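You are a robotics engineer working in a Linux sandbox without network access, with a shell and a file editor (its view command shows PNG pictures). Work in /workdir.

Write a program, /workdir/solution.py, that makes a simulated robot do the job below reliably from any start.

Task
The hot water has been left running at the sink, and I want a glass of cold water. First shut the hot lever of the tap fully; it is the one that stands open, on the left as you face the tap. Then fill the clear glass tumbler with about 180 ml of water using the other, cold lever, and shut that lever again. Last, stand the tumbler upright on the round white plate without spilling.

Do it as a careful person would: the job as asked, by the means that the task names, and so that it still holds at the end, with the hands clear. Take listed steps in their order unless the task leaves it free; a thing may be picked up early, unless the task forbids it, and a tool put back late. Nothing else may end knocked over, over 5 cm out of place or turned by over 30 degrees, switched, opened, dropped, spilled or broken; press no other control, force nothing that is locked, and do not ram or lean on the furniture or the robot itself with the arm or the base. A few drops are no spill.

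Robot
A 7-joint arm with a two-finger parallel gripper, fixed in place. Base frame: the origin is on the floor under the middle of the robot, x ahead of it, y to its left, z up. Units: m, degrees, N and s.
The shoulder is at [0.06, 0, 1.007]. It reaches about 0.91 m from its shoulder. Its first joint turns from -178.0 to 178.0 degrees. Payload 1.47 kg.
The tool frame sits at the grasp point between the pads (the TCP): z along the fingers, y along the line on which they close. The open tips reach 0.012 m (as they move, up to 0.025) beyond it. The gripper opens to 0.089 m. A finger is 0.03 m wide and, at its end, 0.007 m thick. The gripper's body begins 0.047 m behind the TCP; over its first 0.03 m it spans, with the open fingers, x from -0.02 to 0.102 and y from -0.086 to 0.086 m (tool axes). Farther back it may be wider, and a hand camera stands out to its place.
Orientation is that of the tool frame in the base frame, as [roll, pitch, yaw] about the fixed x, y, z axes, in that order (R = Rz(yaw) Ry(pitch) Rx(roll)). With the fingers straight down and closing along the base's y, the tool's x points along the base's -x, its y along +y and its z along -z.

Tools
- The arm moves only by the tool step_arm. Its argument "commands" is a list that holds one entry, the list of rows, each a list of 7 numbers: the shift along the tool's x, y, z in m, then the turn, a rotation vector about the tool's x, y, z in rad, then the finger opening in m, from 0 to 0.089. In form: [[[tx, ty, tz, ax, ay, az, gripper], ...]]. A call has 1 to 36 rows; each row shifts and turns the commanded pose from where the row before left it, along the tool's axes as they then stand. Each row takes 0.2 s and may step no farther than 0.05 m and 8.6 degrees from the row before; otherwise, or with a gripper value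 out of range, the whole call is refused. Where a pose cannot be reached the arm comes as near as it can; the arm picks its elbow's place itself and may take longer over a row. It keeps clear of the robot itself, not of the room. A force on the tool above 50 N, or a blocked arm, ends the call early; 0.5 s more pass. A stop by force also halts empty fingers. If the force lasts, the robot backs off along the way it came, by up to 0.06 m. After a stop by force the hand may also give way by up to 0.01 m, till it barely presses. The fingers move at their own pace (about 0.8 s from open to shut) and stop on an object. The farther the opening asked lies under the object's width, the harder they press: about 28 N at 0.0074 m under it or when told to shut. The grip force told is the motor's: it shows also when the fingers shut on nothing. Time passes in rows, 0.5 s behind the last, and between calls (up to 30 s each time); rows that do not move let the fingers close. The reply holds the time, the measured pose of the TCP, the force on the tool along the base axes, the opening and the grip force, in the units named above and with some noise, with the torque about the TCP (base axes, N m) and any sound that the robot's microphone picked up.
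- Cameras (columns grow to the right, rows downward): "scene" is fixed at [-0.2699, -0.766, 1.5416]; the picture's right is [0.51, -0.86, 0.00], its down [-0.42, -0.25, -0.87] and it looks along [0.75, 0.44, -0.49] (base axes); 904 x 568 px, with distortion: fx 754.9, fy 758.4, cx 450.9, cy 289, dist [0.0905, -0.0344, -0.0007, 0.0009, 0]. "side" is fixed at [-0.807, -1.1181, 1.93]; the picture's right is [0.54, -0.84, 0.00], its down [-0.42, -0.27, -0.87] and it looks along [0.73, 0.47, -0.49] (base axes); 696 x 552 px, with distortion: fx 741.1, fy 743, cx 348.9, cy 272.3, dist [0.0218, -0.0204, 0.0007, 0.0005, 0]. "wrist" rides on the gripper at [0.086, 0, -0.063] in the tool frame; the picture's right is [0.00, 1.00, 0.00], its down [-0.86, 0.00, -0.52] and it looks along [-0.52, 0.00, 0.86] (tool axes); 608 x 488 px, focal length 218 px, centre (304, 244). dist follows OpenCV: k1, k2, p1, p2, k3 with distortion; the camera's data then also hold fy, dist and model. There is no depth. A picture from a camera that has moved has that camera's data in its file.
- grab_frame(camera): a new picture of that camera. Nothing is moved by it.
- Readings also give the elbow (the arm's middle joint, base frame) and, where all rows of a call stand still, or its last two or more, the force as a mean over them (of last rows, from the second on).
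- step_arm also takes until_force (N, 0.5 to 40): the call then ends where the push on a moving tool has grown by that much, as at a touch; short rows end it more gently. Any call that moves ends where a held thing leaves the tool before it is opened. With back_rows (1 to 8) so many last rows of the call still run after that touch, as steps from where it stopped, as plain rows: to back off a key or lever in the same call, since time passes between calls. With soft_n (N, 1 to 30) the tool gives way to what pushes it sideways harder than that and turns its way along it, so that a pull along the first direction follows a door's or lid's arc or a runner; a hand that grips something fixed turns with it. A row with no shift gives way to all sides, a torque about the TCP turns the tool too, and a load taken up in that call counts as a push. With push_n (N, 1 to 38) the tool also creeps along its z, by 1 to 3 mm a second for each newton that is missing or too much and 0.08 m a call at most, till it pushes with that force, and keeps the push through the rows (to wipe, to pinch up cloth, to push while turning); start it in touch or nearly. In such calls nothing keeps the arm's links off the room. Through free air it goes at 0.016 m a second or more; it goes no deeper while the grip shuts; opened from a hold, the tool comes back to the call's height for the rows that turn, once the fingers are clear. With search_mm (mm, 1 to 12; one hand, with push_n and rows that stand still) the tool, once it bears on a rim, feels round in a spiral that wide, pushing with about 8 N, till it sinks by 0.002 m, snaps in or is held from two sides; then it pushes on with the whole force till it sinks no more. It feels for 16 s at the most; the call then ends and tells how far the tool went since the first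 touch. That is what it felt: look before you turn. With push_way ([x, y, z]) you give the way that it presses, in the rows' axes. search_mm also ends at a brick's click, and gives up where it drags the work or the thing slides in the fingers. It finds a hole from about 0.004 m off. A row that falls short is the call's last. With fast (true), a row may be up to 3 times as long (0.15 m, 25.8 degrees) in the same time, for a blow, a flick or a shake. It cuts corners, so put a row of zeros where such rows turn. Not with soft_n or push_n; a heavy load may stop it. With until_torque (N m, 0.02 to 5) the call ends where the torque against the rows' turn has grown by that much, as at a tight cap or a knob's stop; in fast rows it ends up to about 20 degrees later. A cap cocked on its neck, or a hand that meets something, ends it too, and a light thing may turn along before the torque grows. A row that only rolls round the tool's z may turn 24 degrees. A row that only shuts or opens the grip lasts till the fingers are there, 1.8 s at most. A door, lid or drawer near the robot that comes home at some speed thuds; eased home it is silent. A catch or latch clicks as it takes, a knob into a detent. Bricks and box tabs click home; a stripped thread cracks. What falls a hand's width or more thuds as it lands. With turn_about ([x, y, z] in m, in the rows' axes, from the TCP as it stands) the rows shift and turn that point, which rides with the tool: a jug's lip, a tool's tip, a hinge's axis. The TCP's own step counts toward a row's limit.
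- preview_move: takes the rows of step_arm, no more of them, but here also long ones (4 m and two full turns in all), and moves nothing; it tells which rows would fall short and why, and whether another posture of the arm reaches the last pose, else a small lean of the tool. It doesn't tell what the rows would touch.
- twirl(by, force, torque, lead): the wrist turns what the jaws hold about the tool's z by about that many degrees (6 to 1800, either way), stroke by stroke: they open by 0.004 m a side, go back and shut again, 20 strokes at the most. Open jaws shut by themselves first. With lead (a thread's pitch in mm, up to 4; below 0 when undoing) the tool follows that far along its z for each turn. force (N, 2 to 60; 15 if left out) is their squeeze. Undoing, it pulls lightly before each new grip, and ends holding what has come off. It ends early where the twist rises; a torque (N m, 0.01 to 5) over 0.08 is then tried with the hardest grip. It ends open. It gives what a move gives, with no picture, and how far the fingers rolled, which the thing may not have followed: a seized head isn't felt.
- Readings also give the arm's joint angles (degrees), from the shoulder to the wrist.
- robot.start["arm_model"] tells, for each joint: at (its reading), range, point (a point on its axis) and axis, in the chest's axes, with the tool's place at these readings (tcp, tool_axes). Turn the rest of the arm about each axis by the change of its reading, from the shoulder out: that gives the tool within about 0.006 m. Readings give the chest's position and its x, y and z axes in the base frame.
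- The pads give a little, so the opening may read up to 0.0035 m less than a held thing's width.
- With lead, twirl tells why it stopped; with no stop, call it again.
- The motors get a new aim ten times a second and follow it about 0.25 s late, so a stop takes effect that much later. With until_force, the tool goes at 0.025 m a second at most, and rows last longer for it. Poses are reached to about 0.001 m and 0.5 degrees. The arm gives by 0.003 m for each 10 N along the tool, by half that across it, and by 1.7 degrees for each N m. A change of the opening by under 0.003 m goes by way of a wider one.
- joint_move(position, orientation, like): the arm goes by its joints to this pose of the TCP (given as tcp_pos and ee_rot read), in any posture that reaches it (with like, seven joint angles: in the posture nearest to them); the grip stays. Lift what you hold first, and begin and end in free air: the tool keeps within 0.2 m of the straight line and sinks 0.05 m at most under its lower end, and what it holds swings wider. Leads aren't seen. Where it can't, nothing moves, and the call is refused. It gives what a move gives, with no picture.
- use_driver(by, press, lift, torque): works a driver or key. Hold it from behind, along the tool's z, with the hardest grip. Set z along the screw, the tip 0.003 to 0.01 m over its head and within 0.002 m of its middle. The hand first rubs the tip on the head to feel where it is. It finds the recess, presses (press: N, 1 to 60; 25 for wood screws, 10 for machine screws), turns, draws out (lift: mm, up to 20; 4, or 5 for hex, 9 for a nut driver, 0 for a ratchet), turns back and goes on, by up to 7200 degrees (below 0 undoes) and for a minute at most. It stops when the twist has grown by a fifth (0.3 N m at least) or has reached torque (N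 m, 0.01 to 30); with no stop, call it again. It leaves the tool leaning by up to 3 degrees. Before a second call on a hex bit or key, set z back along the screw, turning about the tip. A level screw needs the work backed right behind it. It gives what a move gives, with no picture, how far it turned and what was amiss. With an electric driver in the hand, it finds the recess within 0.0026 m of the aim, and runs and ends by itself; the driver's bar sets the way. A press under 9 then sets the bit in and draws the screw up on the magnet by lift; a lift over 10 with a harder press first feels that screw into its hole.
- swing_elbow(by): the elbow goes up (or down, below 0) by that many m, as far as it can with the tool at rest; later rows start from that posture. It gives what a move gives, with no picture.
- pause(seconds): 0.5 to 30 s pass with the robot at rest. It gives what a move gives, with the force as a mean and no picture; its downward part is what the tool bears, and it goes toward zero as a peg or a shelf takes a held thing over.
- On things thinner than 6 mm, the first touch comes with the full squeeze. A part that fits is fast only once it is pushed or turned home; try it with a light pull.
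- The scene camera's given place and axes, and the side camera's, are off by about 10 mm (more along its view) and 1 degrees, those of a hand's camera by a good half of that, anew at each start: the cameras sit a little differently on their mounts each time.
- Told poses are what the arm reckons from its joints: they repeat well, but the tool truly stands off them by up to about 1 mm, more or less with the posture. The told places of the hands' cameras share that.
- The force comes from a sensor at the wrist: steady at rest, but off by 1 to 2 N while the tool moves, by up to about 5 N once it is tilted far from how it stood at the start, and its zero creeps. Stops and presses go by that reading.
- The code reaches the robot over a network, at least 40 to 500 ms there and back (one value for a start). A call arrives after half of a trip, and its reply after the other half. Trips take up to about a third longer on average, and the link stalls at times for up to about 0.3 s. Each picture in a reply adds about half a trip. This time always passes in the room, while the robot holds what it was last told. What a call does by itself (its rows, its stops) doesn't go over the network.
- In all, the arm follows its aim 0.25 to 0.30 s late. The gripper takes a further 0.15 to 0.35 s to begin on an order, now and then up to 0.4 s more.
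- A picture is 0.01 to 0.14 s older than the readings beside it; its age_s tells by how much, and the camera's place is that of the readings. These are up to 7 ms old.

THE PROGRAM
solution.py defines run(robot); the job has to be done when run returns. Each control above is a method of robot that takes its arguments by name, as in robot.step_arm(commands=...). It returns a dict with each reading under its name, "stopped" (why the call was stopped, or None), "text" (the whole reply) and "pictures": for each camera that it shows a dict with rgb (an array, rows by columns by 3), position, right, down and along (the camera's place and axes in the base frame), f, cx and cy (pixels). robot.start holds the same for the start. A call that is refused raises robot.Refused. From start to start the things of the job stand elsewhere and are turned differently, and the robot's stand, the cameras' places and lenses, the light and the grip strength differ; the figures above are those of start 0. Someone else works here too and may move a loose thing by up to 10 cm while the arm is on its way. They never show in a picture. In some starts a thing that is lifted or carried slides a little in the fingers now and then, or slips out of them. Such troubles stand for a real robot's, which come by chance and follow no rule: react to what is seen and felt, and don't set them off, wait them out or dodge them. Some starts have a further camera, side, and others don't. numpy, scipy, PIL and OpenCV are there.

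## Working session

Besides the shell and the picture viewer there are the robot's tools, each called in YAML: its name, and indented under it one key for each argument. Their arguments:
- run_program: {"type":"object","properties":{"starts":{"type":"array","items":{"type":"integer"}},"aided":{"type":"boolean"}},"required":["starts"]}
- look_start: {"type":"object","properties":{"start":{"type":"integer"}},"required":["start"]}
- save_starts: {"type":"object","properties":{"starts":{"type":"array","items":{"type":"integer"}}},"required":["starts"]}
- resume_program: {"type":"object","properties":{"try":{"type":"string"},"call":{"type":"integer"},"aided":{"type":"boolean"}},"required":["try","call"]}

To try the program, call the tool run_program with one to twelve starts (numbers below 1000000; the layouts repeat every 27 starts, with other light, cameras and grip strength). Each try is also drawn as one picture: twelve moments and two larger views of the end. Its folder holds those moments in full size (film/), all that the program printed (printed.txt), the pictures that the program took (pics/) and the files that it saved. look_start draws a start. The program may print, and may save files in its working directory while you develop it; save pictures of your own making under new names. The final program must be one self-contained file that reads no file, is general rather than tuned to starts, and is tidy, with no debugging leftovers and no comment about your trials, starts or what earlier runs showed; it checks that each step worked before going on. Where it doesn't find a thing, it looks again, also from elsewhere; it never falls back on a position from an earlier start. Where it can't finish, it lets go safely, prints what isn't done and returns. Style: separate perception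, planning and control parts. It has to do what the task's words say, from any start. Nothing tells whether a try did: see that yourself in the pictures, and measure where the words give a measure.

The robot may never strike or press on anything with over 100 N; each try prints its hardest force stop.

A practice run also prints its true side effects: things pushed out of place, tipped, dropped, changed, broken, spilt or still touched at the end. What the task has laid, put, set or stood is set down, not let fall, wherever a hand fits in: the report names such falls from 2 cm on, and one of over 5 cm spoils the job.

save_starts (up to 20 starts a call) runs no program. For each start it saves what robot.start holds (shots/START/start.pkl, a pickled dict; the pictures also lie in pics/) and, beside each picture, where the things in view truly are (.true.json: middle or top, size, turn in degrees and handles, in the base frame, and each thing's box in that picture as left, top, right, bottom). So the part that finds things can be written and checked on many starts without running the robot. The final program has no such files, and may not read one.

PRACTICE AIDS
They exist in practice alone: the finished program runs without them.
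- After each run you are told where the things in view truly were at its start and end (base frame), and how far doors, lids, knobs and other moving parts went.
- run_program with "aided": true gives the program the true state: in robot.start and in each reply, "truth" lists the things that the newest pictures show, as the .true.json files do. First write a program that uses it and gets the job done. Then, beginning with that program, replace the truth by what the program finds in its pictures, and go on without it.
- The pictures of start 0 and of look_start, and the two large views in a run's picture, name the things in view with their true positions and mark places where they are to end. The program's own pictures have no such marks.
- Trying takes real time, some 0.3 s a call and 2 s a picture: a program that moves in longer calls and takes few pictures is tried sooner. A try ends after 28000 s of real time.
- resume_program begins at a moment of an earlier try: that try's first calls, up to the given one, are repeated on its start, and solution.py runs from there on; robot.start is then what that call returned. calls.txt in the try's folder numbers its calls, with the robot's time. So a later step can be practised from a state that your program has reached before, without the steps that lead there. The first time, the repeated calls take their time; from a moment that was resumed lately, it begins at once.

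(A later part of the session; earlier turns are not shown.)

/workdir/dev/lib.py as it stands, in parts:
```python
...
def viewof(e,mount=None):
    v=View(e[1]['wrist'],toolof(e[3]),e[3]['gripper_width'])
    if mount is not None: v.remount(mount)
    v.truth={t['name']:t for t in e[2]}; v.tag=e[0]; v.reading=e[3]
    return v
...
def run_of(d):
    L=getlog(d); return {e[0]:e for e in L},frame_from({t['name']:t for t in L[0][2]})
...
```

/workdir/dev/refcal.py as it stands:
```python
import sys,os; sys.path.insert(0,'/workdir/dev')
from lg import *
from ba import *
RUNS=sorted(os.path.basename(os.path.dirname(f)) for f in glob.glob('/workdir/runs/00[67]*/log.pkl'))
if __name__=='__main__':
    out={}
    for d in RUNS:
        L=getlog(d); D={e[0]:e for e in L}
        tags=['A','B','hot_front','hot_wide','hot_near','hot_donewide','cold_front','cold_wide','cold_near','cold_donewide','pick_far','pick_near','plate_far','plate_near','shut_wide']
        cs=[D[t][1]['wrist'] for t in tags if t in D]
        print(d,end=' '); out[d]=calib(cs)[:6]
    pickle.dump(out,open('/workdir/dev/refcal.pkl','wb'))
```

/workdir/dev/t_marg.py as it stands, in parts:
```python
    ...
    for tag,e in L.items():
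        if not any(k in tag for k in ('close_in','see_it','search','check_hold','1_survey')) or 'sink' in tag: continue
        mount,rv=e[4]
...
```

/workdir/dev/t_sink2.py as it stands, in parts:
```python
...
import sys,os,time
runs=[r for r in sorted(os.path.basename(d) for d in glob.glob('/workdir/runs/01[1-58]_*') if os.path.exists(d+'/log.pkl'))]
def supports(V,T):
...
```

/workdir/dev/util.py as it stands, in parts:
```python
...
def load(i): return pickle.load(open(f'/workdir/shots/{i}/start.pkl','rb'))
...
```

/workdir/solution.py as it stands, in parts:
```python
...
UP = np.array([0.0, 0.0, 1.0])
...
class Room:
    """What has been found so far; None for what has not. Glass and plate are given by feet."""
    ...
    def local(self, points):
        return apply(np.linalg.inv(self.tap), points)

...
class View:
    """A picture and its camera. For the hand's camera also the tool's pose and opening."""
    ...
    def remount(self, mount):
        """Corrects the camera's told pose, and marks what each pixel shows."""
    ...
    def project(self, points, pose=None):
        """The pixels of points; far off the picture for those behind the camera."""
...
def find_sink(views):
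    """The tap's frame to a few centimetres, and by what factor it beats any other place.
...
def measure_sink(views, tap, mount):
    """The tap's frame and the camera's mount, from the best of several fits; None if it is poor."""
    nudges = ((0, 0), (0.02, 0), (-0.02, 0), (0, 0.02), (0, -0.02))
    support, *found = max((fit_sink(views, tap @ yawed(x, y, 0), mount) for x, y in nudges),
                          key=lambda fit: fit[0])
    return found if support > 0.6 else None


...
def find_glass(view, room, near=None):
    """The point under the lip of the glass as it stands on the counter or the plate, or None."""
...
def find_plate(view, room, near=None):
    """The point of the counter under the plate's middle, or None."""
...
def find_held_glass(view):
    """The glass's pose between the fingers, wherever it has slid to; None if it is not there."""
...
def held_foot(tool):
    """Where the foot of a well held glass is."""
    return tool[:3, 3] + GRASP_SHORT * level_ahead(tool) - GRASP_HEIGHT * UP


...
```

run_program:
  starts: [312,313,314,315,316,317,318,319,320,321,322,323]

```text
start 312: the program ran to its end; ended at 331 s after 155 calls; force stops 0; side effects: none; picture: runs/024_start312/film.png
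truly, at the start (base frame, m): hot tap middle [0.819, 0.073, 0.977], turned to 60.0 degrees (shut 0.0, open 85.0); tumbler middle [0.49, 0.44, 0.96], turned 0.0 degrees; plate top [0.667, 0.443, 0.92], turned 11.0 degrees; twin lever tap spout middle [0.752, 0.009, 1.141], turned to 0.0 degrees (shut 0.0, open 60.0)
truly, at the end (base frame, m): hot tap middle [0.837, 0.073, 0.987], turned to 0.0 degrees (shut 0.0, open 85.0); tumbler middle [0.667, 0.442, 0.966], turned -24.0 degrees; plate top [0.667, 0.443, 0.92], turned 11.0 degrees; side plate middle [0.667, 0.443, 0.924], turned 11.0 degrees; left sink stopper middle [0.831, 0.18, 0.93], turned -90.0 degrees; twin lever tap spout middle [0.752, 0.009, 1.141], turned to 0.0 degrees (shut 0.0, open 60.0)
truly, parts that move: hot tap turns from 0 (shut) to 85 (open) degrees: 60 at the start, 0 to 60 on the way, 0 at the end; twin lever tap spout turns from 0 (shut) to 60 (open) degrees: 0 at the start, 0 to 0 on the way, 0 at the end; cold tap turns from 0 (shut) to 85 (open) degrees: 0 at the start, 0 to 23.3 on the way, 0 at the end; lamp switch slides from 0 (shut) to 3 (open) mm: -0 at the start, -0 to -0 on the way, -0 at the end
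The glass holds about 180 ml.
Done.

start 313: the program ran to its end; ended at 371 s after 182 calls; force stops 0; side effects: none; picture: runs/024_start313/film.png
truly, at the start (base frame, m): hot tap middle [0.383, -0.634, 0.977], turned to 60.0 degrees (shut 0.0, open 85.0); tumbler middle [0.41, -0.141, 0.96], turned -45.0 degrees; plate top [0.723, -0.203, 0.92], turned -127.0 degrees; twin lever tap spout middle [0.291, -0.631, 1.141], turned to 0.0 degrees (shut 0.0, open 60.0); cold tap middle [0.306, -0.736, 0.987], turned to 0.0 degrees (shut 0.0, open 85.0)
truly, at the end (base frame, m): hot tap middle [0.396, -0.646, 0.987], turned to -0.0 degrees (shut 0.0, open 85.0); tumbler middle [0.724, -0.203, 0.966], turned 14.0 degrees; side plate middle [0.723, -0.203, 0.924], turned -127.0 degrees; table lamp middle [0.707, 0.078, 1.049], turned -45.0 degrees; lamp switch middle [0.684, 0.055, 0.945], slid to -0.0 (shut 0.0, open 0.003); bread maker lid middle [0.924, 0.156, 1.185], turned to -0.0 degrees (shut 0.0, open 90.0); left sink stopper middle [0.552, -0.482, 0.93], turned -135.0 degrees
truly, parts that move: hot tap turns from 0 (shut) to 85 (open) degrees: 60 at the start, -0 to 60 on the way, -0 at the end; twin lever tap spout turns from 0 (shut) to 60 (open) degrees: 0 at the start, 0 to 0 on the way, 0 at the end; cold tap turns from 0 (shut) to 85 (open) degrees: 0 at the start, 0 to 19.6 on the way, -0 at the end; lamp switch slides from 0 (shut) to 3 (open) mm: -0 at the start, -0 to -0 on the way, -0 at the end; bread maker lid turns from 0 (shut) to 90 (open) degrees: -0 at the start, -0 to -0 on the way, -0 at the end
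The glass holds about 181 ml.
Done.

start 314: the program ran to its end; ended at 361 s after 157 calls; force stops 0; side effects: none; picture: runs/024_start314/film.png
truly, at the start (base frame, m): hot tap middle [0.634, 0.525, 0.977], turned to 60.0 degrees (shut 0.0, open 85.0); tumbler middle [0.142, 0.552, 0.96], turned 45.0 degrees; plate top [0.318, 0.752, 0.92], turned -1.0 degrees; twin lever tap spout middle [0.632, 0.432, 1.141], turned to 0.0 degrees (shut 0.0, open 60.0)
truly, at the end (base frame, m): hot tap middle [0.647, 0.537, 0.987], turned to 0.0 degrees (shut 0.0, open 85.0); tumbler middle [0.316, 0.751, 0.966], turned 5.0 degrees; plate top [0.318, 0.752, 0.92], turned -1.0 degrees; side plate middle [0.318, 0.752, 0.924], turned -1.0 degrees; left sink stopper middle [0.551, 0.624, 0.93], turned -45.0 degrees; twin lever tap spout middle [0.632, 0.432, 1.141], turned to -0.0 degrees (shut 0.0, open 60.0)
truly, parts that move: hot tap turns from 0 (shut) to 85 (open) degrees: 60 at the start, 0 to 60 on the way, 0 at the end; twin lever tap spout turns from 0 (shut) to 60 (open) degrees: 0 at the start, 0 to 0 on the way, -0 at the end; cold tap turns from 0 (shut) to 85 (open) degrees: 0 at the start, 0 to 24.4 on the way, -0 at the end; lamp switch slides from 0 (shut) to 3 (open) mm: -0 at the start, -0 to -0 on the way, -0 at the end
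The glass holds about 180 ml.
Done.

start 315: the program ran to its end; ended at 327 s after 165 calls; force stops 0; side effects: none; picture: runs/024_start315/film.png
truly, at the start (base frame, m): hot tap middle [0.525, -0.563, 0.977], turned to 60.0 degrees (shut 0.0, open 85.0); tumbler middle [0.552, -0.07, 0.96], turned -45.0 degrees; plate top [0.916, -0.216, 0.92], turned -38.0 degrees
truly, at the end (base frame, m): hot tap middle [0.537, -0.576, 0.987], turned to 0.0 degrees (shut 0.0, open 85.0); tumbler middle [0.919, -0.216, 0.966], turned -95.0 degrees; plate top [0.916, -0.216, 0.92], turned -38.0 degrees; side plate middle [0.916, -0.216, 0.924], turned -38.0 degrees; table lamp middle [0.848, 0.149, 1.049], turned -45.0 degrees; lamp switch middle [0.825, 0.125, 0.945], slid to -0.0 (shut 0.0, open 0.003); left sink stopper middle [0.62, -0.484, 0.93], turned -135.0 degrees; bread maker warm key middle [1.165, 0.058, 1.21], slid to -0.0 (shut 0.0, open 0.002)
truly, parts that move: hot tap turns from 0 (shut) to 85 (open) degrees: 60 at the start, 0 to 60 on the way, 0 at the end; twin lever tap spout turns from 0 (shut) to 60 (open) degrees: 0 at the start, 0 to 0 on the way, -0 at the end; cold tap turns from 0 (shut) to 85 (open) degrees: 0 at the start, 0 to 24 on the way, -0 at the end; lamp switch slides from 0 (shut) to 3 (open) mm: -0 at the start, -0 to -0 on the way, -0 at the end; bread maker warm key slides from 0 (shut) to 2 (open) mm: -0 at the start, -0 to -0 on the way, -0 at the end
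The glass holds about 180 ml.
Done.

start 316: the program ran to its end; ended at 392 s after 167 calls; force stops 0; side effects: none; picture: runs/024_start316/film.png
truly, at the start (base frame, m): hot tap middle [0.454, -0.634, 0.977], turned to 60.0 degrees (shut 0.0, open 85.0); tumbler middle [0.481, -0.141, 0.96], turned -45.0 degrees; plate top [0.796, -0.213, 0.92], turned 51.0 degrees; twin lever tap spout middle [0.362, -0.631, 1.141], turned to 0.0 degrees (shut 0.0, open 60.0)
truly, at the end (base frame, m): hot tap middle [0.467, -0.646, 0.987], turned to -0.0 degrees (shut 0.0, open 85.0); tumbler middle [0.798, -0.214, 0.966], turned -62.0 degrees; plate top [0.796, -0.213, 0.92], turned 51.0 degrees; side plate middle [0.796, -0.213, 0.924], turned 51.0 degrees; table lamp middle [0.778, 0.078, 1.049], turned -45.0 degrees; lamp switch middle [0.754, 0.055, 0.945], slid to -0.0 (shut 0.0, open 0.003); bread maker warm key middle [1.095, -0.012, 1.21], slid to -0.0 (shut 0.0, open 0.002)
truly, parts that move: hot tap turns from 0 (shut) to 85 (open) degrees: 60 at the start, 0 to 60 on the way, -0 at the end; twin lever tap spout turns from 0 (shut) to 60 (open) degrees: 0 at the start, 0 to 0 on the way, 0 at the end; cold tap turns from 0 (shut) to 85 (open) degrees: 0 at the start, 0 to 23.6 on the way, -0 at the end; lamp switch slides from 0 (shut) to 3 (open) mm: -0 at the start, -0 to -0 on the way, -0 at the end; bread maker warm key slides from 0 (shut) to 2 (open) mm: -0 at the start, -0 to -0 on the way, -0 at the end
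The glass holds about 182 ml.
Done.

start 317: the program ran to its end; ended at 387 s after 211 calls; force stops 0; side effects: none; picture: runs/024_start317/film.png
truly, at the start (base frame, m): hot tap middle [0.819, -0.077, 0.977], turned to 60.0 degrees (shut 0.0, open 85.0); tumbler middle [0.49, 0.29, 0.96], turned 0.0 degrees; plate top [0.832, 0.263, 0.92], turned 0.0 degrees
truly, at the end (base frame, m): hot tap middle [0.837, -0.077, 0.987], turned to 0.0 degrees (shut 0.0, open 85.0); tumbler middle [0.831, 0.264, 0.966], turned 1.0 degrees; plate top [0.832, 0.263, 0.92], turned 0.0 degrees; side plate middle [0.832, 0.263, 0.924], turned 0.0 degrees; left sink stopper middle [0.831, 0.01, 0.93], turned -90.0 degrees; twin lever tap spout middle [0.752, -0.141, 1.141], turned to -0.0 degrees (shut 0.0, open 60.0)
truly, parts that move: hot tap turns from 0 (shut) to 85 (open) degrees: 60 at the start, 0 to 60 on the way, 0 at the end; twin lever tap spout turns from 0 (shut) to 60 (open) degrees: 0 at the start, 0 to 0 on the way, -0 at the end; cold tap turns from 0 (shut) to 85 (open) degrees: 0 at the start, 0 to 25 on the way, 0 at the end; lamp switch slides from 0 (shut) to 3 (open) mm: -0 at the start, -0 to -0 on the way, -0 at the end
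The glass holds about 182 ml.
Done.

start 318: the program ran to its end; ended at 316 s after 161 calls; force stops 0; side effects: none; picture: runs/024_start318/film.png
truly, at the start (base frame, m): hot tap middle [0.528, 0.631, 0.977], turned to 60.0 degrees (shut 0.0, open 85.0); tumbler middle [0.035, 0.658, 0.96], turned 45.0 degrees; plate top [0.209, 0.82, 0.92], turned -116.0 degrees
truly, at the end (base frame, m): hot tap middle [0.541, 0.643, 0.987], turned to -0.0 degrees (shut 0.0, open 85.0); tumbler middle [0.21, 0.82, 0.966], turned 18.0 degrees; plate top [0.209, 0.82, 0.92], turned -116.0 degrees; side plate middle [0.209, 0.82, 0.924], turned -116.0 degrees; lamp switch middle [-0.16, 0.931, 0.945], slid to -0.0 (shut 0.0, open 0.003); table lamp middle [-0.184, 0.955, 1.049], turned 45.0 degrees; twin lever tap spout middle [0.526, 0.538, 1.141], turned to 0.0 degrees (shut 0.0, open 60.0); left sink stopper middle [0.518, 0.657, 0.93], turned -45.0 degrees
truly, parts that move: hot tap turns from 0 (shut) to 85 (open) degrees: 60 at the start, -0 to 60 on the way, -0 at the end; twin lever tap spout turns from 0 (shut) to 60 (open) degrees: 0 at the start, 0 to 0 on the way, 0 at the end; cold tap turns from 0 (shut) to 85 (open) degrees: 0 at the start, 0 to 23 on the way, -0 at the end; lamp switch slides from 0 (shut) to 3 (open) mm: -0 at the start, -0 to -0 on the way, -0 at the end
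The glass holds about 181 ml.
Done.

start 319: the program ran to its end; ended at 357 s after 158 calls; force stops 0; side effects: none; picture: runs/024_start319/film.png
truly, at the start (base frame, m): hot tap middle [0.454, -0.634, 0.977], turned to 60.0 degrees (shut 0.0, open 85.0); tumbler middle [0.481, -0.141, 0.96], turned -45.0 degrees; plate top [0.798, -0.227, 0.92], turned 134.0 degrees
truly, at the end (base frame, m): hot tap middle [0.467, -0.646, 0.987], turned to 0.0 degrees (shut 0.0, open 85.0); tumbler middle [0.798, -0.228, 0.966], turned -73.0 degrees; plate top [0.798, -0.227, 0.92], turned 134.0 degrees; side plate middle [0.798, -0.227, 0.924], turned 134.0 degrees; left sink stopper middle [0.613, -0.492, 0.93], turned -135.0 degrees; table lamp middle [0.778, 0.078, 1.049], turned -45.0 degrees; lamp switch middle [0.754, 0.055, 0.945], slid to -0.0 (shut 0.0, open 0.003)
truly, parts that move: hot tap turns from 0 (shut) to 85 (open) degrees: 60 at the start, 0 to 60 on the way, 0 at the end; twin lever tap spout turns from 0 (shut) to 60 (open) degrees: 0 at the start, 0 to 0 on the way, -0 at the end; cold tap turns from 0 (shut) to 85 (open) degrees: 0 at the start, 0 to 20.7 on the way, 0 at the end; lamp switch slides from 0 (shut) to 3 (open) mm: -0 at the start, -0 to -0 on the way, -0 at the end; bread maker warm key slides from 0 (shut) to 2 (open) mm: -0 at the start, -0 to -0 on the way, -0 at the end
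The glass holds about 183 ml.
Done.

start 320: the program ran to its end; ended at 313 s after 158 calls; force stops 0; side effects: none; picture: runs/024_start320/film.png
truly, at the start (base frame, m): hot tap middle [0.819, -0.027, 0.977], turned to 60.0 degrees (shut 0.0, open 85.0); tumbler middle [0.49, 0.34, 0.96], turned 0.0 degrees; plate top [0.711, 0.448, 0.92], turned -171.0 degrees
truly, at the end (base frame, m): hot tap middle [0.837, -0.027, 0.987], turned to 0.0 degrees (shut 0.0, open 85.0); tumbler middle [0.711, 0.447, 0.966], turned -28.0 degrees; plate top [0.711, 0.448, 0.92], turned -171.0 degrees; side plate middle [0.711, 0.448, 0.924], turned -171.0 degrees; left sink stopper middle [0.862, 0.157, 0.93], turned -90.0 degrees; table lamp middle [0.545, 0.705, 1.049], turned 0.0 degrees; lamp switch middle [0.545, 0.672, 0.945], slid to -0.0 (shut 0.0, open 0.003)
truly, parts that move: hot tap turns from 0 (shut) to 85 (open) degrees: 60 at the start, 0 to 60 on the way, 0 at the end; twin lever tap spout turns from 0 (shut) to 60 (open) degrees: 0 at the start, 0 to 0 on the way, -0 at the end; cold tap turns from 0 (shut) to 85 (open) degrees: 0 at the start, 0 to 24.5 on the way, -0 at the end; lamp switch slides from 0 (shut) to 3 (open) mm: -0 at the start, -0 to -0 on the way, -0 at the end
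The glass holds about 182 ml.
Done.

start 321: the program ran to its end; ended at 413 s after 170 calls; force stops 0; side effects: none; picture: runs/024_start321/film.png
truly, at the start (base frame, m): hot tap middle [0.596, -0.492, 0.977], turned to 60.0 degrees (shut 0.0, open 85.0); tumbler middle [0.622, 0.0, 0.96], turned -45.0 degrees; plate top [0.851, -0.116, 0.92], turned 128.0 degrees; twin lever tap spout middle [0.503, -0.49, 1.141], turned to 0.0 degrees (shut 0.0, open 60.0)
truly, at the end (base frame, m): hot tap middle [0.608, -0.505, 0.987], turned to -0.0 degrees (shut 0.0, open 85.0); tumbler middle [0.852, -0.115, 0.966], turned -68.0 degrees; plate top [0.851, -0.116, 0.92], turned 128.0 degrees; side plate middle [0.851, -0.116, 0.924], turned 128.0 degrees; left sink stopper middle [0.769, -0.335, 0.93], turned -135.0 degrees; table lamp middle [0.919, 0.22, 1.049], turned -45.0 degrees; lamp switch middle [0.896, 0.196, 0.945], slid to -0.0 (shut 0.0, open 0.003); twin lever tap spout middle [0.503, -0.49, 1.141], turned to 0.0 degrees (shut 0.0, open 60.0)
truly, parts that move: hot tap turns from 0 (shut) to 85 (open) degrees: 60 at the start, 0 to 60 on the way, -0 at the end; twin lever tap spout turns from 0 (shut) to 60 (open) degrees: 0 at the start, 0 to 0 on the way, 0 at the end; cold tap turns from 0 (shut) to 85 (open) degrees: 0 at the start, 0 to 23.1 on the way, 0 at the end; lamp switch slides from 0 (shut) to 3 (open) mm: -0 at the start, -0 to -0 on the way, -0 at the end
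The glass holds about 181 ml.
Done.

start 322: the program ran to its end; ended at 332 s after 155 calls; force stops 0; side effects: none; picture: runs/024_start322/film.png
truly, at the start (base frame, m): hot tap middle [0.819, 0.023, 0.977], turned to 60.0 degrees (shut 0.0, open 85.0); tumbler middle [0.49, 0.39, 0.96], turned 0.0 degrees; plate top [0.702, 0.395, 0.92], turned -119.0 degrees; twin lever tap spout middle [0.752, -0.041, 1.141], turned to 0.0 degrees (shut 0.0, open 60.0)
truly, at the end (base frame, m): hot tap middle [0.837, 0.023, 0.987], turned to -0.0 degrees (shut 0.0, open 85.0); tumbler middle [0.703, 0.395, 0.966], turned -17.0 degrees; plate top [0.702, 0.395, 0.92], turned -118.0 degrees; side plate middle [0.702, 0.395, 0.924], turned -118.0 degrees; left sink stopper middle [0.831, 0.148, 0.93], turned -90.0 degrees; twin lever tap spout middle [0.752, -0.041, 1.141], turned to 0.0 degrees (shut 0.0, open 60.0)
truly, parts that move: hot tap turns from 0 (shut) to 85 (open) degrees: 60 at the start, -0 to 60.1 on the way, -0 at the end; twin lever tap spout turns from 0 (shut) to 60 (open) degrees: 0 at the start, 0 to 0 on the way, 0 at the end; cold tap turns from 0 (shut) to 85 (open) degrees: 0 at the start, 0 to 23.4 on the way, -0 at the end; lamp switch slides from 0 (shut) to 3 (open) mm: -0 at the start, -0 to -0 on the way, -0 at the end
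The glass holds about 183 ml.
Done.

start 323: the program ran to its end; ended at 468 s after 219 calls; force stops 0; side effects: none; picture: runs/024_start323/film.png
truly, at the start (base frame, m): hot tap middle [0.56, -0.598, 0.977], turned to 60.0 degrees (shut 0.0, open 85.0); tumbler middle [0.587, -0.106, 0.96], turned -45.0 degrees; plate top [0.791, -0.204, 0.92], turned 9.0 degrees
truly, at the end (base frame, m): hot tap middle [0.573, -0.611, 0.987], turned to 0.0 degrees (shut 0.0, open 85.0); tumbler middle [0.791, -0.203, 0.966], turned -36.0 degrees; plate top [0.791, -0.204, 0.92], turned 9.0 degrees; side plate middle [0.791, -0.204, 0.924], turned 9.0 degrees; table lamp middle [0.884, 0.113, 1.049], turned -45.0 degrees; lamp switch middle [0.861, 0.09, 0.945], slid to -0.0 (shut 0.0, open 0.003); left sink stopper middle [0.675, -0.5, 0.93], turned -135.0 degrees
truly, parts that move: hot tap turns from 0 (shut) to 85 (open) degrees: 60 at the start, 0 to 60 on the way, 0 at the end; twin lever tap spout turns from 0 (shut) to 60 (open) degrees: 0 at the start, 0 to 0 on the way, -0 at the end; cold tap turns from 0 (shut) to 85 (open) degrees: 0 at the start, 0 to 24.4 on the way, 0 at the end; lamp switch slides from 0 (shut) to 3 (open) mm: -0 at the start, -0 to -0 on the way, -0 at the end
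The glass holds about 179 ml.
Done.
```

```bash
cd /workdir; cd dev; cat > t_fin.py <<'E'
from lib import *
import json,os
from PIL import Image
L,_=run_of('021_start239'); v=viewof(L['1_survey']); NOM=np.linalg.inv(v.tool)@v.told
def load_pic(f):
    p={k:(np.array(x) if isinstance(x,list) else x) for k,x in json.load(open(f[:-4]+'.json')).items()}; p['rgb']=np.array(Image.open(f).convert('RGB')); return p
def wv(f,op):
    p=load_pic(f); t=View(p).told@np.linalg.inv(NOM); return View(p,t,op)
for d in sorted(glob.glob('/workdir/runs/'+sys.argv[1]))[int(sys.argv[2])::2]:
    F=sorted(glob.glob(d+'/pics/*_wrist.png'))[1:]
    S=[View(load_pic(f)) for f in glob.glob(d+'/pics/000_s*.png')]
    k=0
    while abs(wv(F[k],.089).tool[2,2])>.95: k+=1
    W=[wv(f,.0888) for f in F[k:k+4]]
    T,M=measure_sink(W[:1],find_sink(S+W[:1])[0],np.eye(4)); T,M=measure_sink(W,T,M); room=Room(T)
    out=[]; last=None
    for f in F[k+4:]:
        v=wv(f,.078); v.remount(M); pitch=np.degrees(np.arcsin(-v.tool[2,2])); n=os.path.basename(f)[:3]
        if abs(pitch-20)>2: out.append('L'); continue
        g=find_held_glass(v) if v.tool[2,3]<1.05 else None
        if g is None: out.append('.'); continue
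        sag=(held_foot(v.tool)[2]-g[2,3])*1000; p=room.local(g[:3,3])
        out.append(f'[{n}: sag {sag:.0f} at {p[0]:.2f},{p[1]:.2f}]' if sag>4 else 'h')
    v=wv(F[-1],.089); v.remount(M); room.plate=find_plate(v,room); gl=find_glass(v,room,room.plate)
    print(os.path.basename(d),''.join(out),flush=True)
    c=v.project(gl+.045*UP).astype(int); im=v.lens['rgb'][max(c[1]-75,0):c[1]+75,c[0]-75:c[0]+75,::-1]; im=cv2.resize(im,(375,375),interpolation=cv2.INTER_CUBIC)
    cv2.putText(im,d[-3:],(5,20),0,.7,(0,255,0),2); cv2.imwrite(f'/workdir/v/end_{os.path.basename(d)}.png',im)
E
(python3 t_fin.py '024_*' 0 & python3 t_fin.py '024_*' 1 > o2.txt; wait); cat o2.txt; python3 -c "
import cv2,glob,numpy as np
I=[cv2.imread(f) for f in sorted(glob.glob('/workdir/v/end_024*.png'))]
cv2.imwrite('/workdir/v/p.png',np.vstack([np.hstack(I[i:i+4]) for i in (0,4,8)]))"
```

```text
024_start312 LL..hhhhhhhhhhhhhhhh.L..hhhhh.
024_start314 LL..hhhhhhhhhhhhhhhh.L..hhhhh.
024_start316 LL...hhhhhhhhhhhhhhhh.L..hhhhhh.
024_start318 LL..hhhhhhhhhhhhhhhh.L..hhhhh.
024_start320 LL..hhhhhhhhhhhhhhhh.L..hhhhh.
024_start322 LL..hhhhhhhhhhhhhhhh.L..hhhhh.
024_start313 LLL...hhhhhhhhhhhhhhhh.L..hhhhhh.
024_start315 LL..hhhhhhhhhhhhhhhh.L..hhhhhhh.
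024_start317 LL..hh[079: sag 14 at -0.34,0.40]...hhhhhhhh[136: sag 5 at -0.25,0.03][140: sag 5 at -0.25,0.03][142: sag 5 at -0.25,0.03][147: sag 5 at -0.27,0.12][151: sag 5 at -0.29,0.22][155: sag 10 at -0.32,0.31][159: sag 10 at -0.32,0.38]..hhh.L..hhhhhh.
024_start319 LL..hhhhhhhhhhhhhhhh.L..hhhhhh.
024_start321 LL..hhhhhhhhhhhhhhhh.LL..hhhhh.
024_start323 LL....hh[093: sag 10 at -0.33,0.32][097: sag 10 at -0.33,0.37]..hh[124: sag 13 at -0.33,0.34][129: sag 13 at -0.33,0.37]..hhhhhhhhhhhhhhh.L..hhhhh.
```

View /workdir/v/p.png

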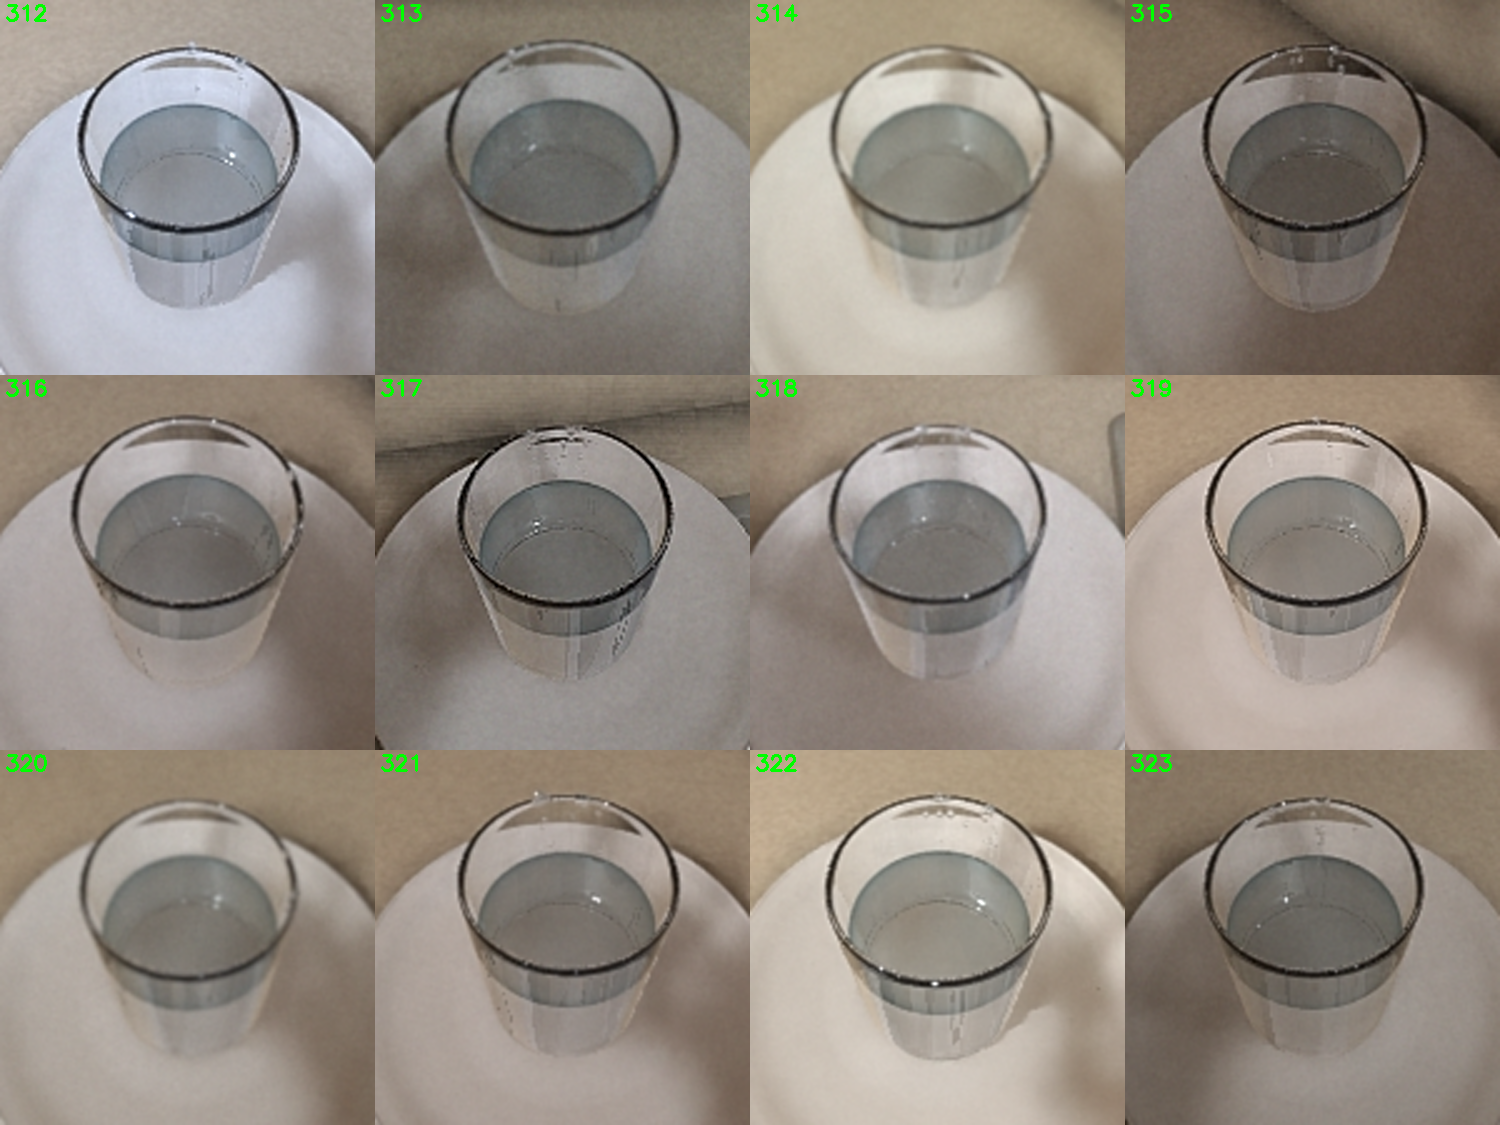

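```bash
cd /workdir/dev; sed -i "s|    print(os.path.basename(d),''.join(out),flush=True)|    print(os.path.basename(d),''.join(out),'end ml',water_volume(v,pose_of(gl)),flush=True)|" t_fin.py; (python3 t_fin.py '024_*' 0 & python3 t_fin.py '024_*' 1 > o2.txt; wait) | awk '{print $1,$NF}'; awk '{print $1,$NF}' o2.txt; cmp ../solution.py final_b.py
```

```text
024_start312 187.13416779892074
024_start314 179.9826271087457
024_start316 181.30873078241783
024_start318 186.13504801227825
024_start320 179.04479871011415
024_start322 184.72259113532849
024_start313 None
024_start315 178.20584852550746
024_start317 186.4630264896024
024_start319 182.94953705040493
024_start321 180.0494708637755
024_start323 176.13892471466528
```

run_program:
  starts: [324,325,326,4177,9032,15881,48213,77120,130459,266701,512344,908017]

```text
start 324: the program ran to its end; ended at 390 s after 174 calls; force stops 0; side effects: none; picture: runs/025_start324/film.png
truly, at the start (base frame, m): hot tap middle [0.454, -0.634, 0.977], turned to 60.0 degrees (shut 0.0, open 85.0); tumbler middle [0.481, -0.141, 0.96], turned -45.0 degrees; plate top [0.776, -0.303, 0.92], turned 91.0 degrees; twin lever tap spout middle [0.361, -0.631, 1.141], turned to 0.0 degrees (shut 0.0, open 60.0)
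truly, at the end (base frame, m): hot tap middle [0.466, -0.647, 0.987], turned to 0.0 degrees (shut 0.0, open 85.0); tumbler middle [0.776, -0.303, 0.966], turned -85.0 degrees; plate top [0.776, -0.303, 0.92], turned 91.0 degrees; side plate middle [0.776, -0.303, 0.924], turned 91.0 degrees; table lamp middle [0.778, 0.078, 1.049], turned -45.0 degrees; lamp switch middle [0.754, 0.054, 0.945], slid to -0.0 (shut 0.0, open 0.003); left sink stopper middle [0.491, -0.613, 0.93], turned -135.0 degrees
truly, parts that move: hot tap turns from 0 (shut) to 85 (open) degrees: 60 at the start, -0 to 60 on the way, 0 at the end; twin lever tap spout turns from 0 (shut) to 60 (open) degrees: 0 at the start, 0 to 0 on the way, -0 at the end; cold tap turns from 0 (shut) to 85 (open) degrees: 0 at the start, 0 to 24.9 on the way, -0 at the end; lamp switch slides from 0 (shut) to 3 (open) mm: -0 at the start, -0 to -0 on the way, -0 at the end
The glass holds about 183 ml.
Done.

start 325: the program ran to its end; ended at 330 s after 157 calls; force stops 0; side effects: none; picture: runs/025_start325/film.png
truly, at the start (base frame, m): hot tap middle [0.819, 0.023, 0.977], turned to 60.0 degrees (shut 0.0, open 85.0); tumbler middle [0.49, 0.39, 0.96], turned 0.0 degrees; plate top [0.698, 0.399, 0.92], turned -140.0 degrees
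truly, at the end (base frame, m): hot tap middle [0.837, 0.023, 0.987], turned to -0.0 degrees (shut 0.0, open 85.0); tumbler middle [0.699, 0.397, 0.966], turned -49.0 degrees; plate top [0.698, 0.399, 0.92], turned -140.0 degrees; side plate middle [0.698, 0.399, 0.924], turned -140.0 degrees; left sink stopper middle [0.831, 0.146, 0.93], turned -90.0 degrees; twin lever tap spout middle [0.752, -0.041, 1.141], turned to -0.0 degrees (shut 0.0, open 60.0)
truly, parts that move: hot tap turns from 0 (shut) to 85 (open) degrees: 60 at the start, -0 to 60 on the way, -0 at the end; twin lever tap spout turns from 0 (shut) to 60 (open) degrees: 0 at the start, 0 to 0 on the way, -0 at the end; cold tap turns from 0 (shut) to 85 (open) degrees: 0 at the start, 0 to 24.7 on the way, 0 at the end; lamp switch slides from 0 (shut) to 3 (open) mm: -0 at the start, -0 to -0 on the way, -0 at the end
The glass holds about 181 ml.
Done.

start 326: the program ran to its end; ended at 363 s after 155 calls; force stops 0; side effects: none; picture: runs/025_start326/film.png
truly, at the start (base frame, m): hot tap middle [0.819, -0.077, 0.977], turned to 60.0 degrees (shut 0.0, open 85.0); tumbler middle [0.49, 0.29, 0.96], turned 0.0 degrees; plate top [0.731, 0.367, 0.92], turned 90.0 degrees; twin lever tap spout middle [0.752, -0.141, 1.141], turned to 0.0 degrees (shut 0.0, open 60.0)
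truly, at the end (base frame, m): hot tap middle [0.837, -0.077, 0.987], turned to 0.0 degrees (shut 0.0, open 85.0); tumbler middle [0.733, 0.369, 0.966], turned 16.0 degrees; plate top [0.731, 0.367, 0.92], turned 90.0 degrees; side plate middle [0.731, 0.367, 0.924], turned 90.0 degrees; table lamp middle [0.545, 0.655, 1.049], turned 0.0 degrees; lamp switch middle [0.545, 0.622, 0.945], slid to -0.0 (shut 0.0, open 0.003); left sink stopper middle [0.831, 0.07, 0.93], turned -90.0 degrees
truly, parts that move: hot tap turns from 0 (shut) to 85 (open) degrees: 60 at the start, 0 to 60 on the way, 0 at the end; twin lever tap spout turns from 0 (shut) to 60 (open) degrees: 0 at the start, 0 to 0 on the way, 0 at the end; cold tap turns from 0 (shut) to 85 (open) degrees: 0 at the start, 0 to 23.3 on the way, 0 at the end; lamp switch slides from 0 (shut) to 3 (open) mm: -0 at the start, -0 to -0 on the way, -0 at the end
The glass holds about 181 ml.
Done.

start 4177: the program ran to its end; ended at 342 s after 163 calls; force stops 0; side effects: none; picture: runs/025_start4177/film.png
truly, at the start (base frame, m): hot tap middle [0.454, -0.634, 0.977], turned to 60.0 degrees (shut 0.0, open 85.0); tumbler middle [0.481, -0.141, 0.96], turned -45.0 degrees; plate top [0.796, -0.213, 0.92], turned 51.0 degrees; twin lever tap spout middle [0.362, -0.631, 1.141], turned to 0.0 degrees (shut 0.0, open 60.0); left sink stopper middle [0.526, -0.579, 0.93], turned -135.0 degrees; cold tap middle [0.377, -0.736, 0.987], turned to 0.0 degrees (shut 0.0, open 85.0)
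truly, at the end (base frame, m): hot tap middle [0.467, -0.646, 0.987], turned to 0.0 degrees (shut 0.0, open 85.0); tumbler middle [0.794, -0.212, 0.966], turned -69.0 degrees; plate top [0.796, -0.213, 0.92], turned 51.0 degrees; side plate middle [0.796, -0.213, 0.924], turned 51.0 degrees; table lamp middle [0.778, 0.078, 1.049], turned -45.0 degrees; lamp switch middle [0.754, 0.055, 0.945], slid to -0.0 (shut 0.0, open 0.003); bread maker warm key middle [1.095, -0.012, 1.21], slid to -0.0 (shut 0.0, open 0.002); left sink stopper middle [0.526, -0.579, 0.93], turned -135.0 degrees
truly, parts that move: hot tap turns from 0 (shut) to 85 (open) degrees: 60 at the start, -0 to 60 on the way, 0 at the end; twin lever tap spout turns from 0 (shut) to 60 (open) degrees: 0 at the start, 0 to 0 on the way, 0 at the end; cold tap turns from 0 (shut) to 85 (open) degrees: 0 at the start, 0 to 18.7 on the way, -0 at the end; lamp switch slides from 0 (shut) to 3 (open) mm: -0 at the start, -0 to -0 on the way, -0 at the end; bread maker warm key slides from 0 (shut) to 2 (open) mm: -0 at the start, -0 to -0 on the way, -0 at the end
The glass holds about 182 ml.
Done.

start 9032: the program ran to its end; ended at 325 s after 156 calls; force stops 0; side effects: none; picture: runs/025_start9032/film.png
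truly, at the start (base frame, m): hot tap middle [0.56, -0.599, 0.977], turned to 60.0 degrees (shut 0.0, open 85.0); tumbler middle [0.587, -0.106, 0.96], turned -45.0 degrees; plate top [0.738, -0.23, 0.92], turned 69.0 degrees
truly, at the end (base frame, m): hot tap middle [0.573, -0.611, 0.987], turned to 0.0 degrees (shut 0.0, open 85.0); tumbler middle [0.741, -0.231, 0.966], turned -52.0 degrees; plate top [0.738, -0.23, 0.92], turned 69.0 degrees; side plate middle [0.738, -0.23, 0.924], turned 69.0 degrees; left sink stopper middle [0.631, -0.544, 0.93], turned -135.0 degrees; twin lever tap spout middle [0.467, -0.596, 1.141], turned to 0.0 degrees (shut 0.0, open 60.0)
truly, parts that move: hot tap turns from 0 (shut) to 85 (open) degrees: 60 at the start, 0 to 60 on the way, 0 at the end; twin lever tap spout turns from 0 (shut) to 60 (open) degrees: 0 at the start, 0 to 0 on the way, 0 at the end; cold tap turns from 0 (shut) to 85 (open) degrees: 0 at the start, 0 to 23.7 on the way, -0 at the end; lamp switch slides from 0 (shut) to 3 (open) mm: -0 at the start, -0 to -0 on the way, -0 at the end
The glass holds about 179 ml.
Done.

start 15881: the program ran to its end; ended at 699 s after 309 calls; force stops 0; side effects: none; picture: runs/025_start15881/film.png
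truly, at the start (base frame, m): hot tap middle [0.563, 0.525, 0.977], turned to 60.0 degrees (shut 0.0, open 85.0); tumbler middle [0.071, 0.552, 0.96], turned 45.0 degrees; plate top [0.149, 0.844, 0.92], turned 122.0 degrees
truly, at the end (base frame, m): hot tap middle [0.576, 0.537, 0.987], turned to 0.0 degrees (shut 0.0, open 85.0); tumbler middle [0.15, 0.845, 0.966], turned -14.0 degrees; plate top [0.149, 0.844, 0.92], turned 122.0 degrees; side plate middle [0.149, 0.844, 0.924], turned 122.0 degrees; left sink stopper middle [0.403, 0.701, 0.93], turned -45.0 degrees; table lamp middle [-0.148, 0.849, 1.049], turned 45.0 degrees; lamp switch middle [-0.125, 0.825, 0.945], slid to -0.0 (shut 0.0, open 0.003)
truly, parts that move: hot tap turns from 0 (shut) to 85 (open) degrees: 60 at the start, -0 to 60 on the way, 0 at the end; twin lever tap spout turns from 0 (shut) to 60 (open) degrees: 0 at the start, 0 to 0 on the way, 0 at the end; cold tap turns from 0 (shut) to 85 (open) degrees: 0 at the start, 0 to 21.6 on the way, -0 at the end; lamp switch slides from 0 (shut) to 3 (open) mm: -0 at the start, -0 to -0 on the way, -0 at the end; bread maker warm key slides from 0 (shut) to 2 (open) mm: -0 at the start, -0 to -0 on the way, -0 at the end
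The glass holds about 181 ml.
Done.

start 48213: the program ran to its end; ended at 347 s after 167 calls; force stops 0; side effects: none; picture: runs/025_start48213/film.png
truly, at the start (base frame, m): hot tap middle [0.525, -0.563, 0.977], turned to 60.0 degrees (shut 0.0, open 85.0); tumbler middle [0.552, -0.07, 0.96], turned -45.0 degrees; plate top [0.916, -0.216, 0.92], turned -38.0 degrees; twin lever tap spout middle [0.432, -0.561, 1.141], turned to 0.0 degrees (shut 0.0, open 60.0)
truly, at the end (base frame, m): hot tap middle [0.537, -0.576, 0.987], turned to 0.0 degrees (shut 0.0, open 85.0); tumbler middle [0.919, -0.216, 0.966], turned -96.0 degrees; plate top [0.916, -0.216, 0.92], turned -38.0 degrees; side plate middle [0.916, -0.216, 0.924], turned -38.0 degrees; table lamp middle [0.848, 0.149, 1.049], turned -45.0 degrees; lamp switch middle [0.825, 0.125, 0.945], slid to -0.0 (shut 0.0, open 0.003); left sink stopper middle [0.62, -0.484, 0.93], turned -135.0 degrees; bread maker warm key middle [1.165, 0.058, 1.21], slid to -0.0 (shut 0.0, open 0.002)
truly, parts that move: hot tap turns from 0 (shut) to 85 (open) degrees: 60 at the start, 0 to 60 on the way, 0 at the end; twin lever tap spout turns from 0 (shut) to 60 (open) degrees: 0 at the start, 0 to 0 on the way, 0 at the end; cold tap turns from 0 (shut) to 85 (open) degrees: 0 at the start, 0 to 17.4 on the way, -0 at the end; lamp switch slides from 0 (shut) to 3 (open) mm: -0 at the start, -0 to -0 on the way, -0 at the end; bread maker warm key slides from 0 (shut) to 2 (open) mm: -0 at the start, -0 to -0 on the way, -0 at the end
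The glass holds about 181 ml.
Done.

start 77120: the program ran to its end; ended at 378 s after 178 calls; force stops 0; side effects: none; picture: runs/025_start77120/film.png
truly, at the start (base frame, m): hot tap middle [0.454, -0.634, 0.977], turned to 60.0 degrees (shut 0.0, open 85.0); tumbler middle [0.481, -0.141, 0.96], turned -45.0 degrees; plate top [0.79, -0.237, 0.92], turned 80.0 degrees; twin lever tap spout middle [0.362, -0.631, 1.141], turned to 0.0 degrees (shut 0.0, open 60.0)
truly, at the end (base frame, m): hot tap middle [0.467, -0.646, 0.987], turned to 0.0 degrees (shut 0.0, open 85.0); tumbler middle [0.789, -0.237, 0.966], turned -44.0 degrees; plate top [0.79, -0.237, 0.92], turned 80.0 degrees; side plate middle [0.79, -0.237, 0.924], turned 80.0 degrees; table lamp middle [0.778, 0.078, 1.049], turned -45.0 degrees; lamp switch middle [0.754, 0.055, 0.945], slid to -0.0 (shut 0.0, open 0.003)
truly, parts that move: hot tap turns from 0 (shut) to 85 (open) degrees: 60 at the start, -0 to 60 on the way, 0 at the end; twin lever tap spout turns from 0 (shut) to 60 (open) degrees: 0 at the start, 0 to 0 on the way, -0 at the end; cold tap turns from 0 (shut) to 85 (open) degrees: 0 at the start, 0 to 18.9 on the way, 0 at the end; lamp switch slides from 0 (shut) to 3 (open) mm: -0 at the start, -0 to -0 on the way, -0 at the end; bread maker warm key slides from 0 (shut) to 2 (open) mm: -0 at the start, -0 to -0 on the way, -0 at the end
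The glass holds about 181 ml.
Done.

start 130459: the program ran to its end; ended at 328 s after 160 calls; force stops 0; side effects: none; picture: runs/025_start130459/film.png
truly, at the start (base frame, m): hot tap middle [0.454, -0.634, 0.977], turned to 60.0 degrees (shut 0.0, open 85.0); tumbler middle [0.481, -0.141, 0.96], turned -45.0 degrees; plate top [0.798, -0.227, 0.92], turned 134.0 degrees; twin lever tap spout middle [0.361, -0.631, 1.141], turned to 0.0 degrees (shut 0.0, open 60.0)
truly, at the end (base frame, m): hot tap middle [0.466, -0.647, 0.987], turned to 0.0 degrees (shut 0.0, open 85.0); tumbler middle [0.797, -0.226, 0.966], turned -58.0 degrees; plate top [0.798, -0.227, 0.92], turned 134.0 degrees; side plate middle [0.798, -0.227, 0.924], turned 134.0 degrees; left sink stopper middle [0.612, -0.492, 0.93], turned -135.0 degrees; table lamp middle [0.778, 0.078, 1.049], turned -45.0 degrees; lamp switch middle [0.754, 0.054, 0.945], slid to -0.0 (shut 0.0, open 0.003)
truly, parts that move: hot tap turns from 0 (shut) to 85 (open) degrees: 60 at the start, -0 to 60 on the way, 0 at the end; twin lever tap spout turns from 0 (shut) to 60 (open) degrees: 0 at the start, 0 to 0 on the way, -0 at the end; cold tap turns from 0 (shut) to 85 (open) degrees: 0 at the start, 0 to 24.9 on the way, -0 at the end; lamp switch slides from 0 (shut) to 3 (open) mm: -0 at the start, -0 to -0 on the way, -0 at the end
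The glass holds about 180 ml.
Done.

start 266701: the program ran to its end; ended at 327 s after 162 calls; force stops 0; side effects: none; picture: runs/025_start266701/film.png
truly, at the start (base frame, m): hot tap middle [0.454, -0.634, 0.977], turned to 60.0 degrees (shut 0.0, open 85.0); tumbler middle [0.481, -0.141, 0.96], turned -45.0 degrees; plate top [0.798, -0.227, 0.92], turned 134.0 degrees
truly, at the end (base frame, m): hot tap middle [0.467, -0.646, 0.987], turned to 0.0 degrees (shut 0.0, open 85.0); tumbler middle [0.799, -0.228, 0.966], turned -70.0 degrees; plate top [0.798, -0.227, 0.92], turned 134.0 degrees; side plate middle [0.798, -0.227, 0.924], turned 134.0 degrees; left sink stopper middle [0.613, -0.492, 0.93], turned -135.0 degrees; table lamp middle [0.778, 0.078, 1.049], turned -45.0 degrees; lamp switch middle [0.754, 0.055, 0.945], slid to -0.0 (shut 0.0, open 0.003)
truly, parts that move: hot tap turns from 0 (shut) to 85 (open) degrees: 60 at the start, 0 to 60 on the way, 0 at the end; twin lever tap spout turns from 0 (shut) to 60 (open) degrees: 0 at the start, 0 to 0 on the way, 0 at the end; cold tap turns from 0 (shut) to 85 (open) degrees: 0 at the start, 0 to 22.6 on the way, -0 at the end; lamp switch slides from 0 (shut) to 3 (open) mm: -0 at the start, -0 to -0 on the way, -0 at the end; bread maker warm key slides from 0 (shut) to 2 (open) mm: -0 at the start, -0 to -0 on the way, -0 at the end
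The glass holds about 180 ml.
Done.

start 512344: the program ran to its end; ended at 356 s after 164 calls; force stops 0; side effects: none; picture: runs/025_start512344/film.png
truly, at the start (base frame, m): hot tap middle [0.454, -0.634, 0.977], turned to 60.0 degrees (shut 0.0, open 85.0); tumbler middle [0.481, -0.141, 0.96], turned -45.0 degrees; plate top [0.796, -0.213, 0.92], turned 51.0 degrees
truly, at the end (base frame, m): hot tap middle [0.467, -0.646, 0.987], turned to 0.0 degrees (shut 0.0, open 85.0); tumbler middle [0.795, -0.213, 0.966], turned -72.0 degrees; plate top [0.796, -0.213, 0.92], turned 51.0 degrees; side plate middle [0.796, -0.213, 0.924], turned 51.0 degrees; table lamp middle [0.778, 0.078, 1.049], turned -45.0 degrees; lamp switch middle [0.754, 0.055, 0.945], slid to -0.0 (shut 0.0, open 0.003); bread maker warm key middle [1.095, -0.012, 1.21], slid to -0.0 (shut 0.0, open 0.002); left sink stopper middle [0.526, -0.579, 0.93], turned -135.0 degrees
truly, parts that move: hot tap turns from 0 (shut) to 85 (open) degrees: 60 at the start, 0 to 60 on the way, 0 at the end; twin lever tap spout turns from 0 (shut) to 60 (open) degrees: 0 at the start, 0 to 0 on the way, 0 at the end; cold tap turns from 0 (shut) to 85 (open) degrees: 0 at the start, 0 to 18.9 on the way, -0 at the end; lamp switch slides from 0 (shut) to 3 (open) mm: -0 at the start, -0 to -0 on the way, -0 at the end; bread maker warm key slides from 0 (shut) to 2 (open) mm: -0 at the start, -0 to -0 on the way, -0 at the end
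The glass holds about 180 ml.
Done.

start 908017: the program ran to its end; ended at 345 s after 170 calls; force stops 0; side effects: none; picture: runs/025_start908017/film.png
truly, at the start (base frame, m): hot tap middle [0.454, -0.563, 0.977], turned to 60.0 degrees (shut 0.0, open 85.0); tumbler middle [0.481, -0.071, 0.96], turned -45.0 degrees; plate top [0.781, -0.274, 0.92], turned 39.0 degrees; twin lever tap spout middle [0.362, -0.561, 1.141], turned to 0.0 degrees (shut 0.0, open 60.0)
truly, at the end (base frame, m): hot tap middle [0.467, -0.576, 0.987], turned to 0.0 degrees (shut 0.0, open 85.0); tumbler middle [0.779, -0.273, 0.966], turned -69.0 degrees; plate top [0.781, -0.274, 0.92], turned 39.0 degrees; side plate middle [0.781, -0.274, 0.924], turned 39.0 degrees; left sink stopper middle [0.631, -0.403, 0.93], turned -135.0 degrees; twin lever tap spout middle [0.362, -0.561, 1.141], turned to 0.0 degrees (shut 0.0, open 60.0)
truly, parts that move: hot tap turns from 0 (shut) to 85 (open) degrees: 60 at the start, 0 to 60 on the way, 0 at the end; twin lever tap spout turns from 0 (shut) to 60 (open) degrees: 0 at the start, 0 to 0 on the way, 0 at the end; cold tap turns from 0 (shut) to 85 (open) degrees: 0 at the start, 0 to 23.3 on the way, -0 at the end; lamp switch slides from 0 (shut) to 3 (open) mm: -0 at the start, -0 to -0 on the way, -0 at the end
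The glass holds about 184 ml.
Done.
```

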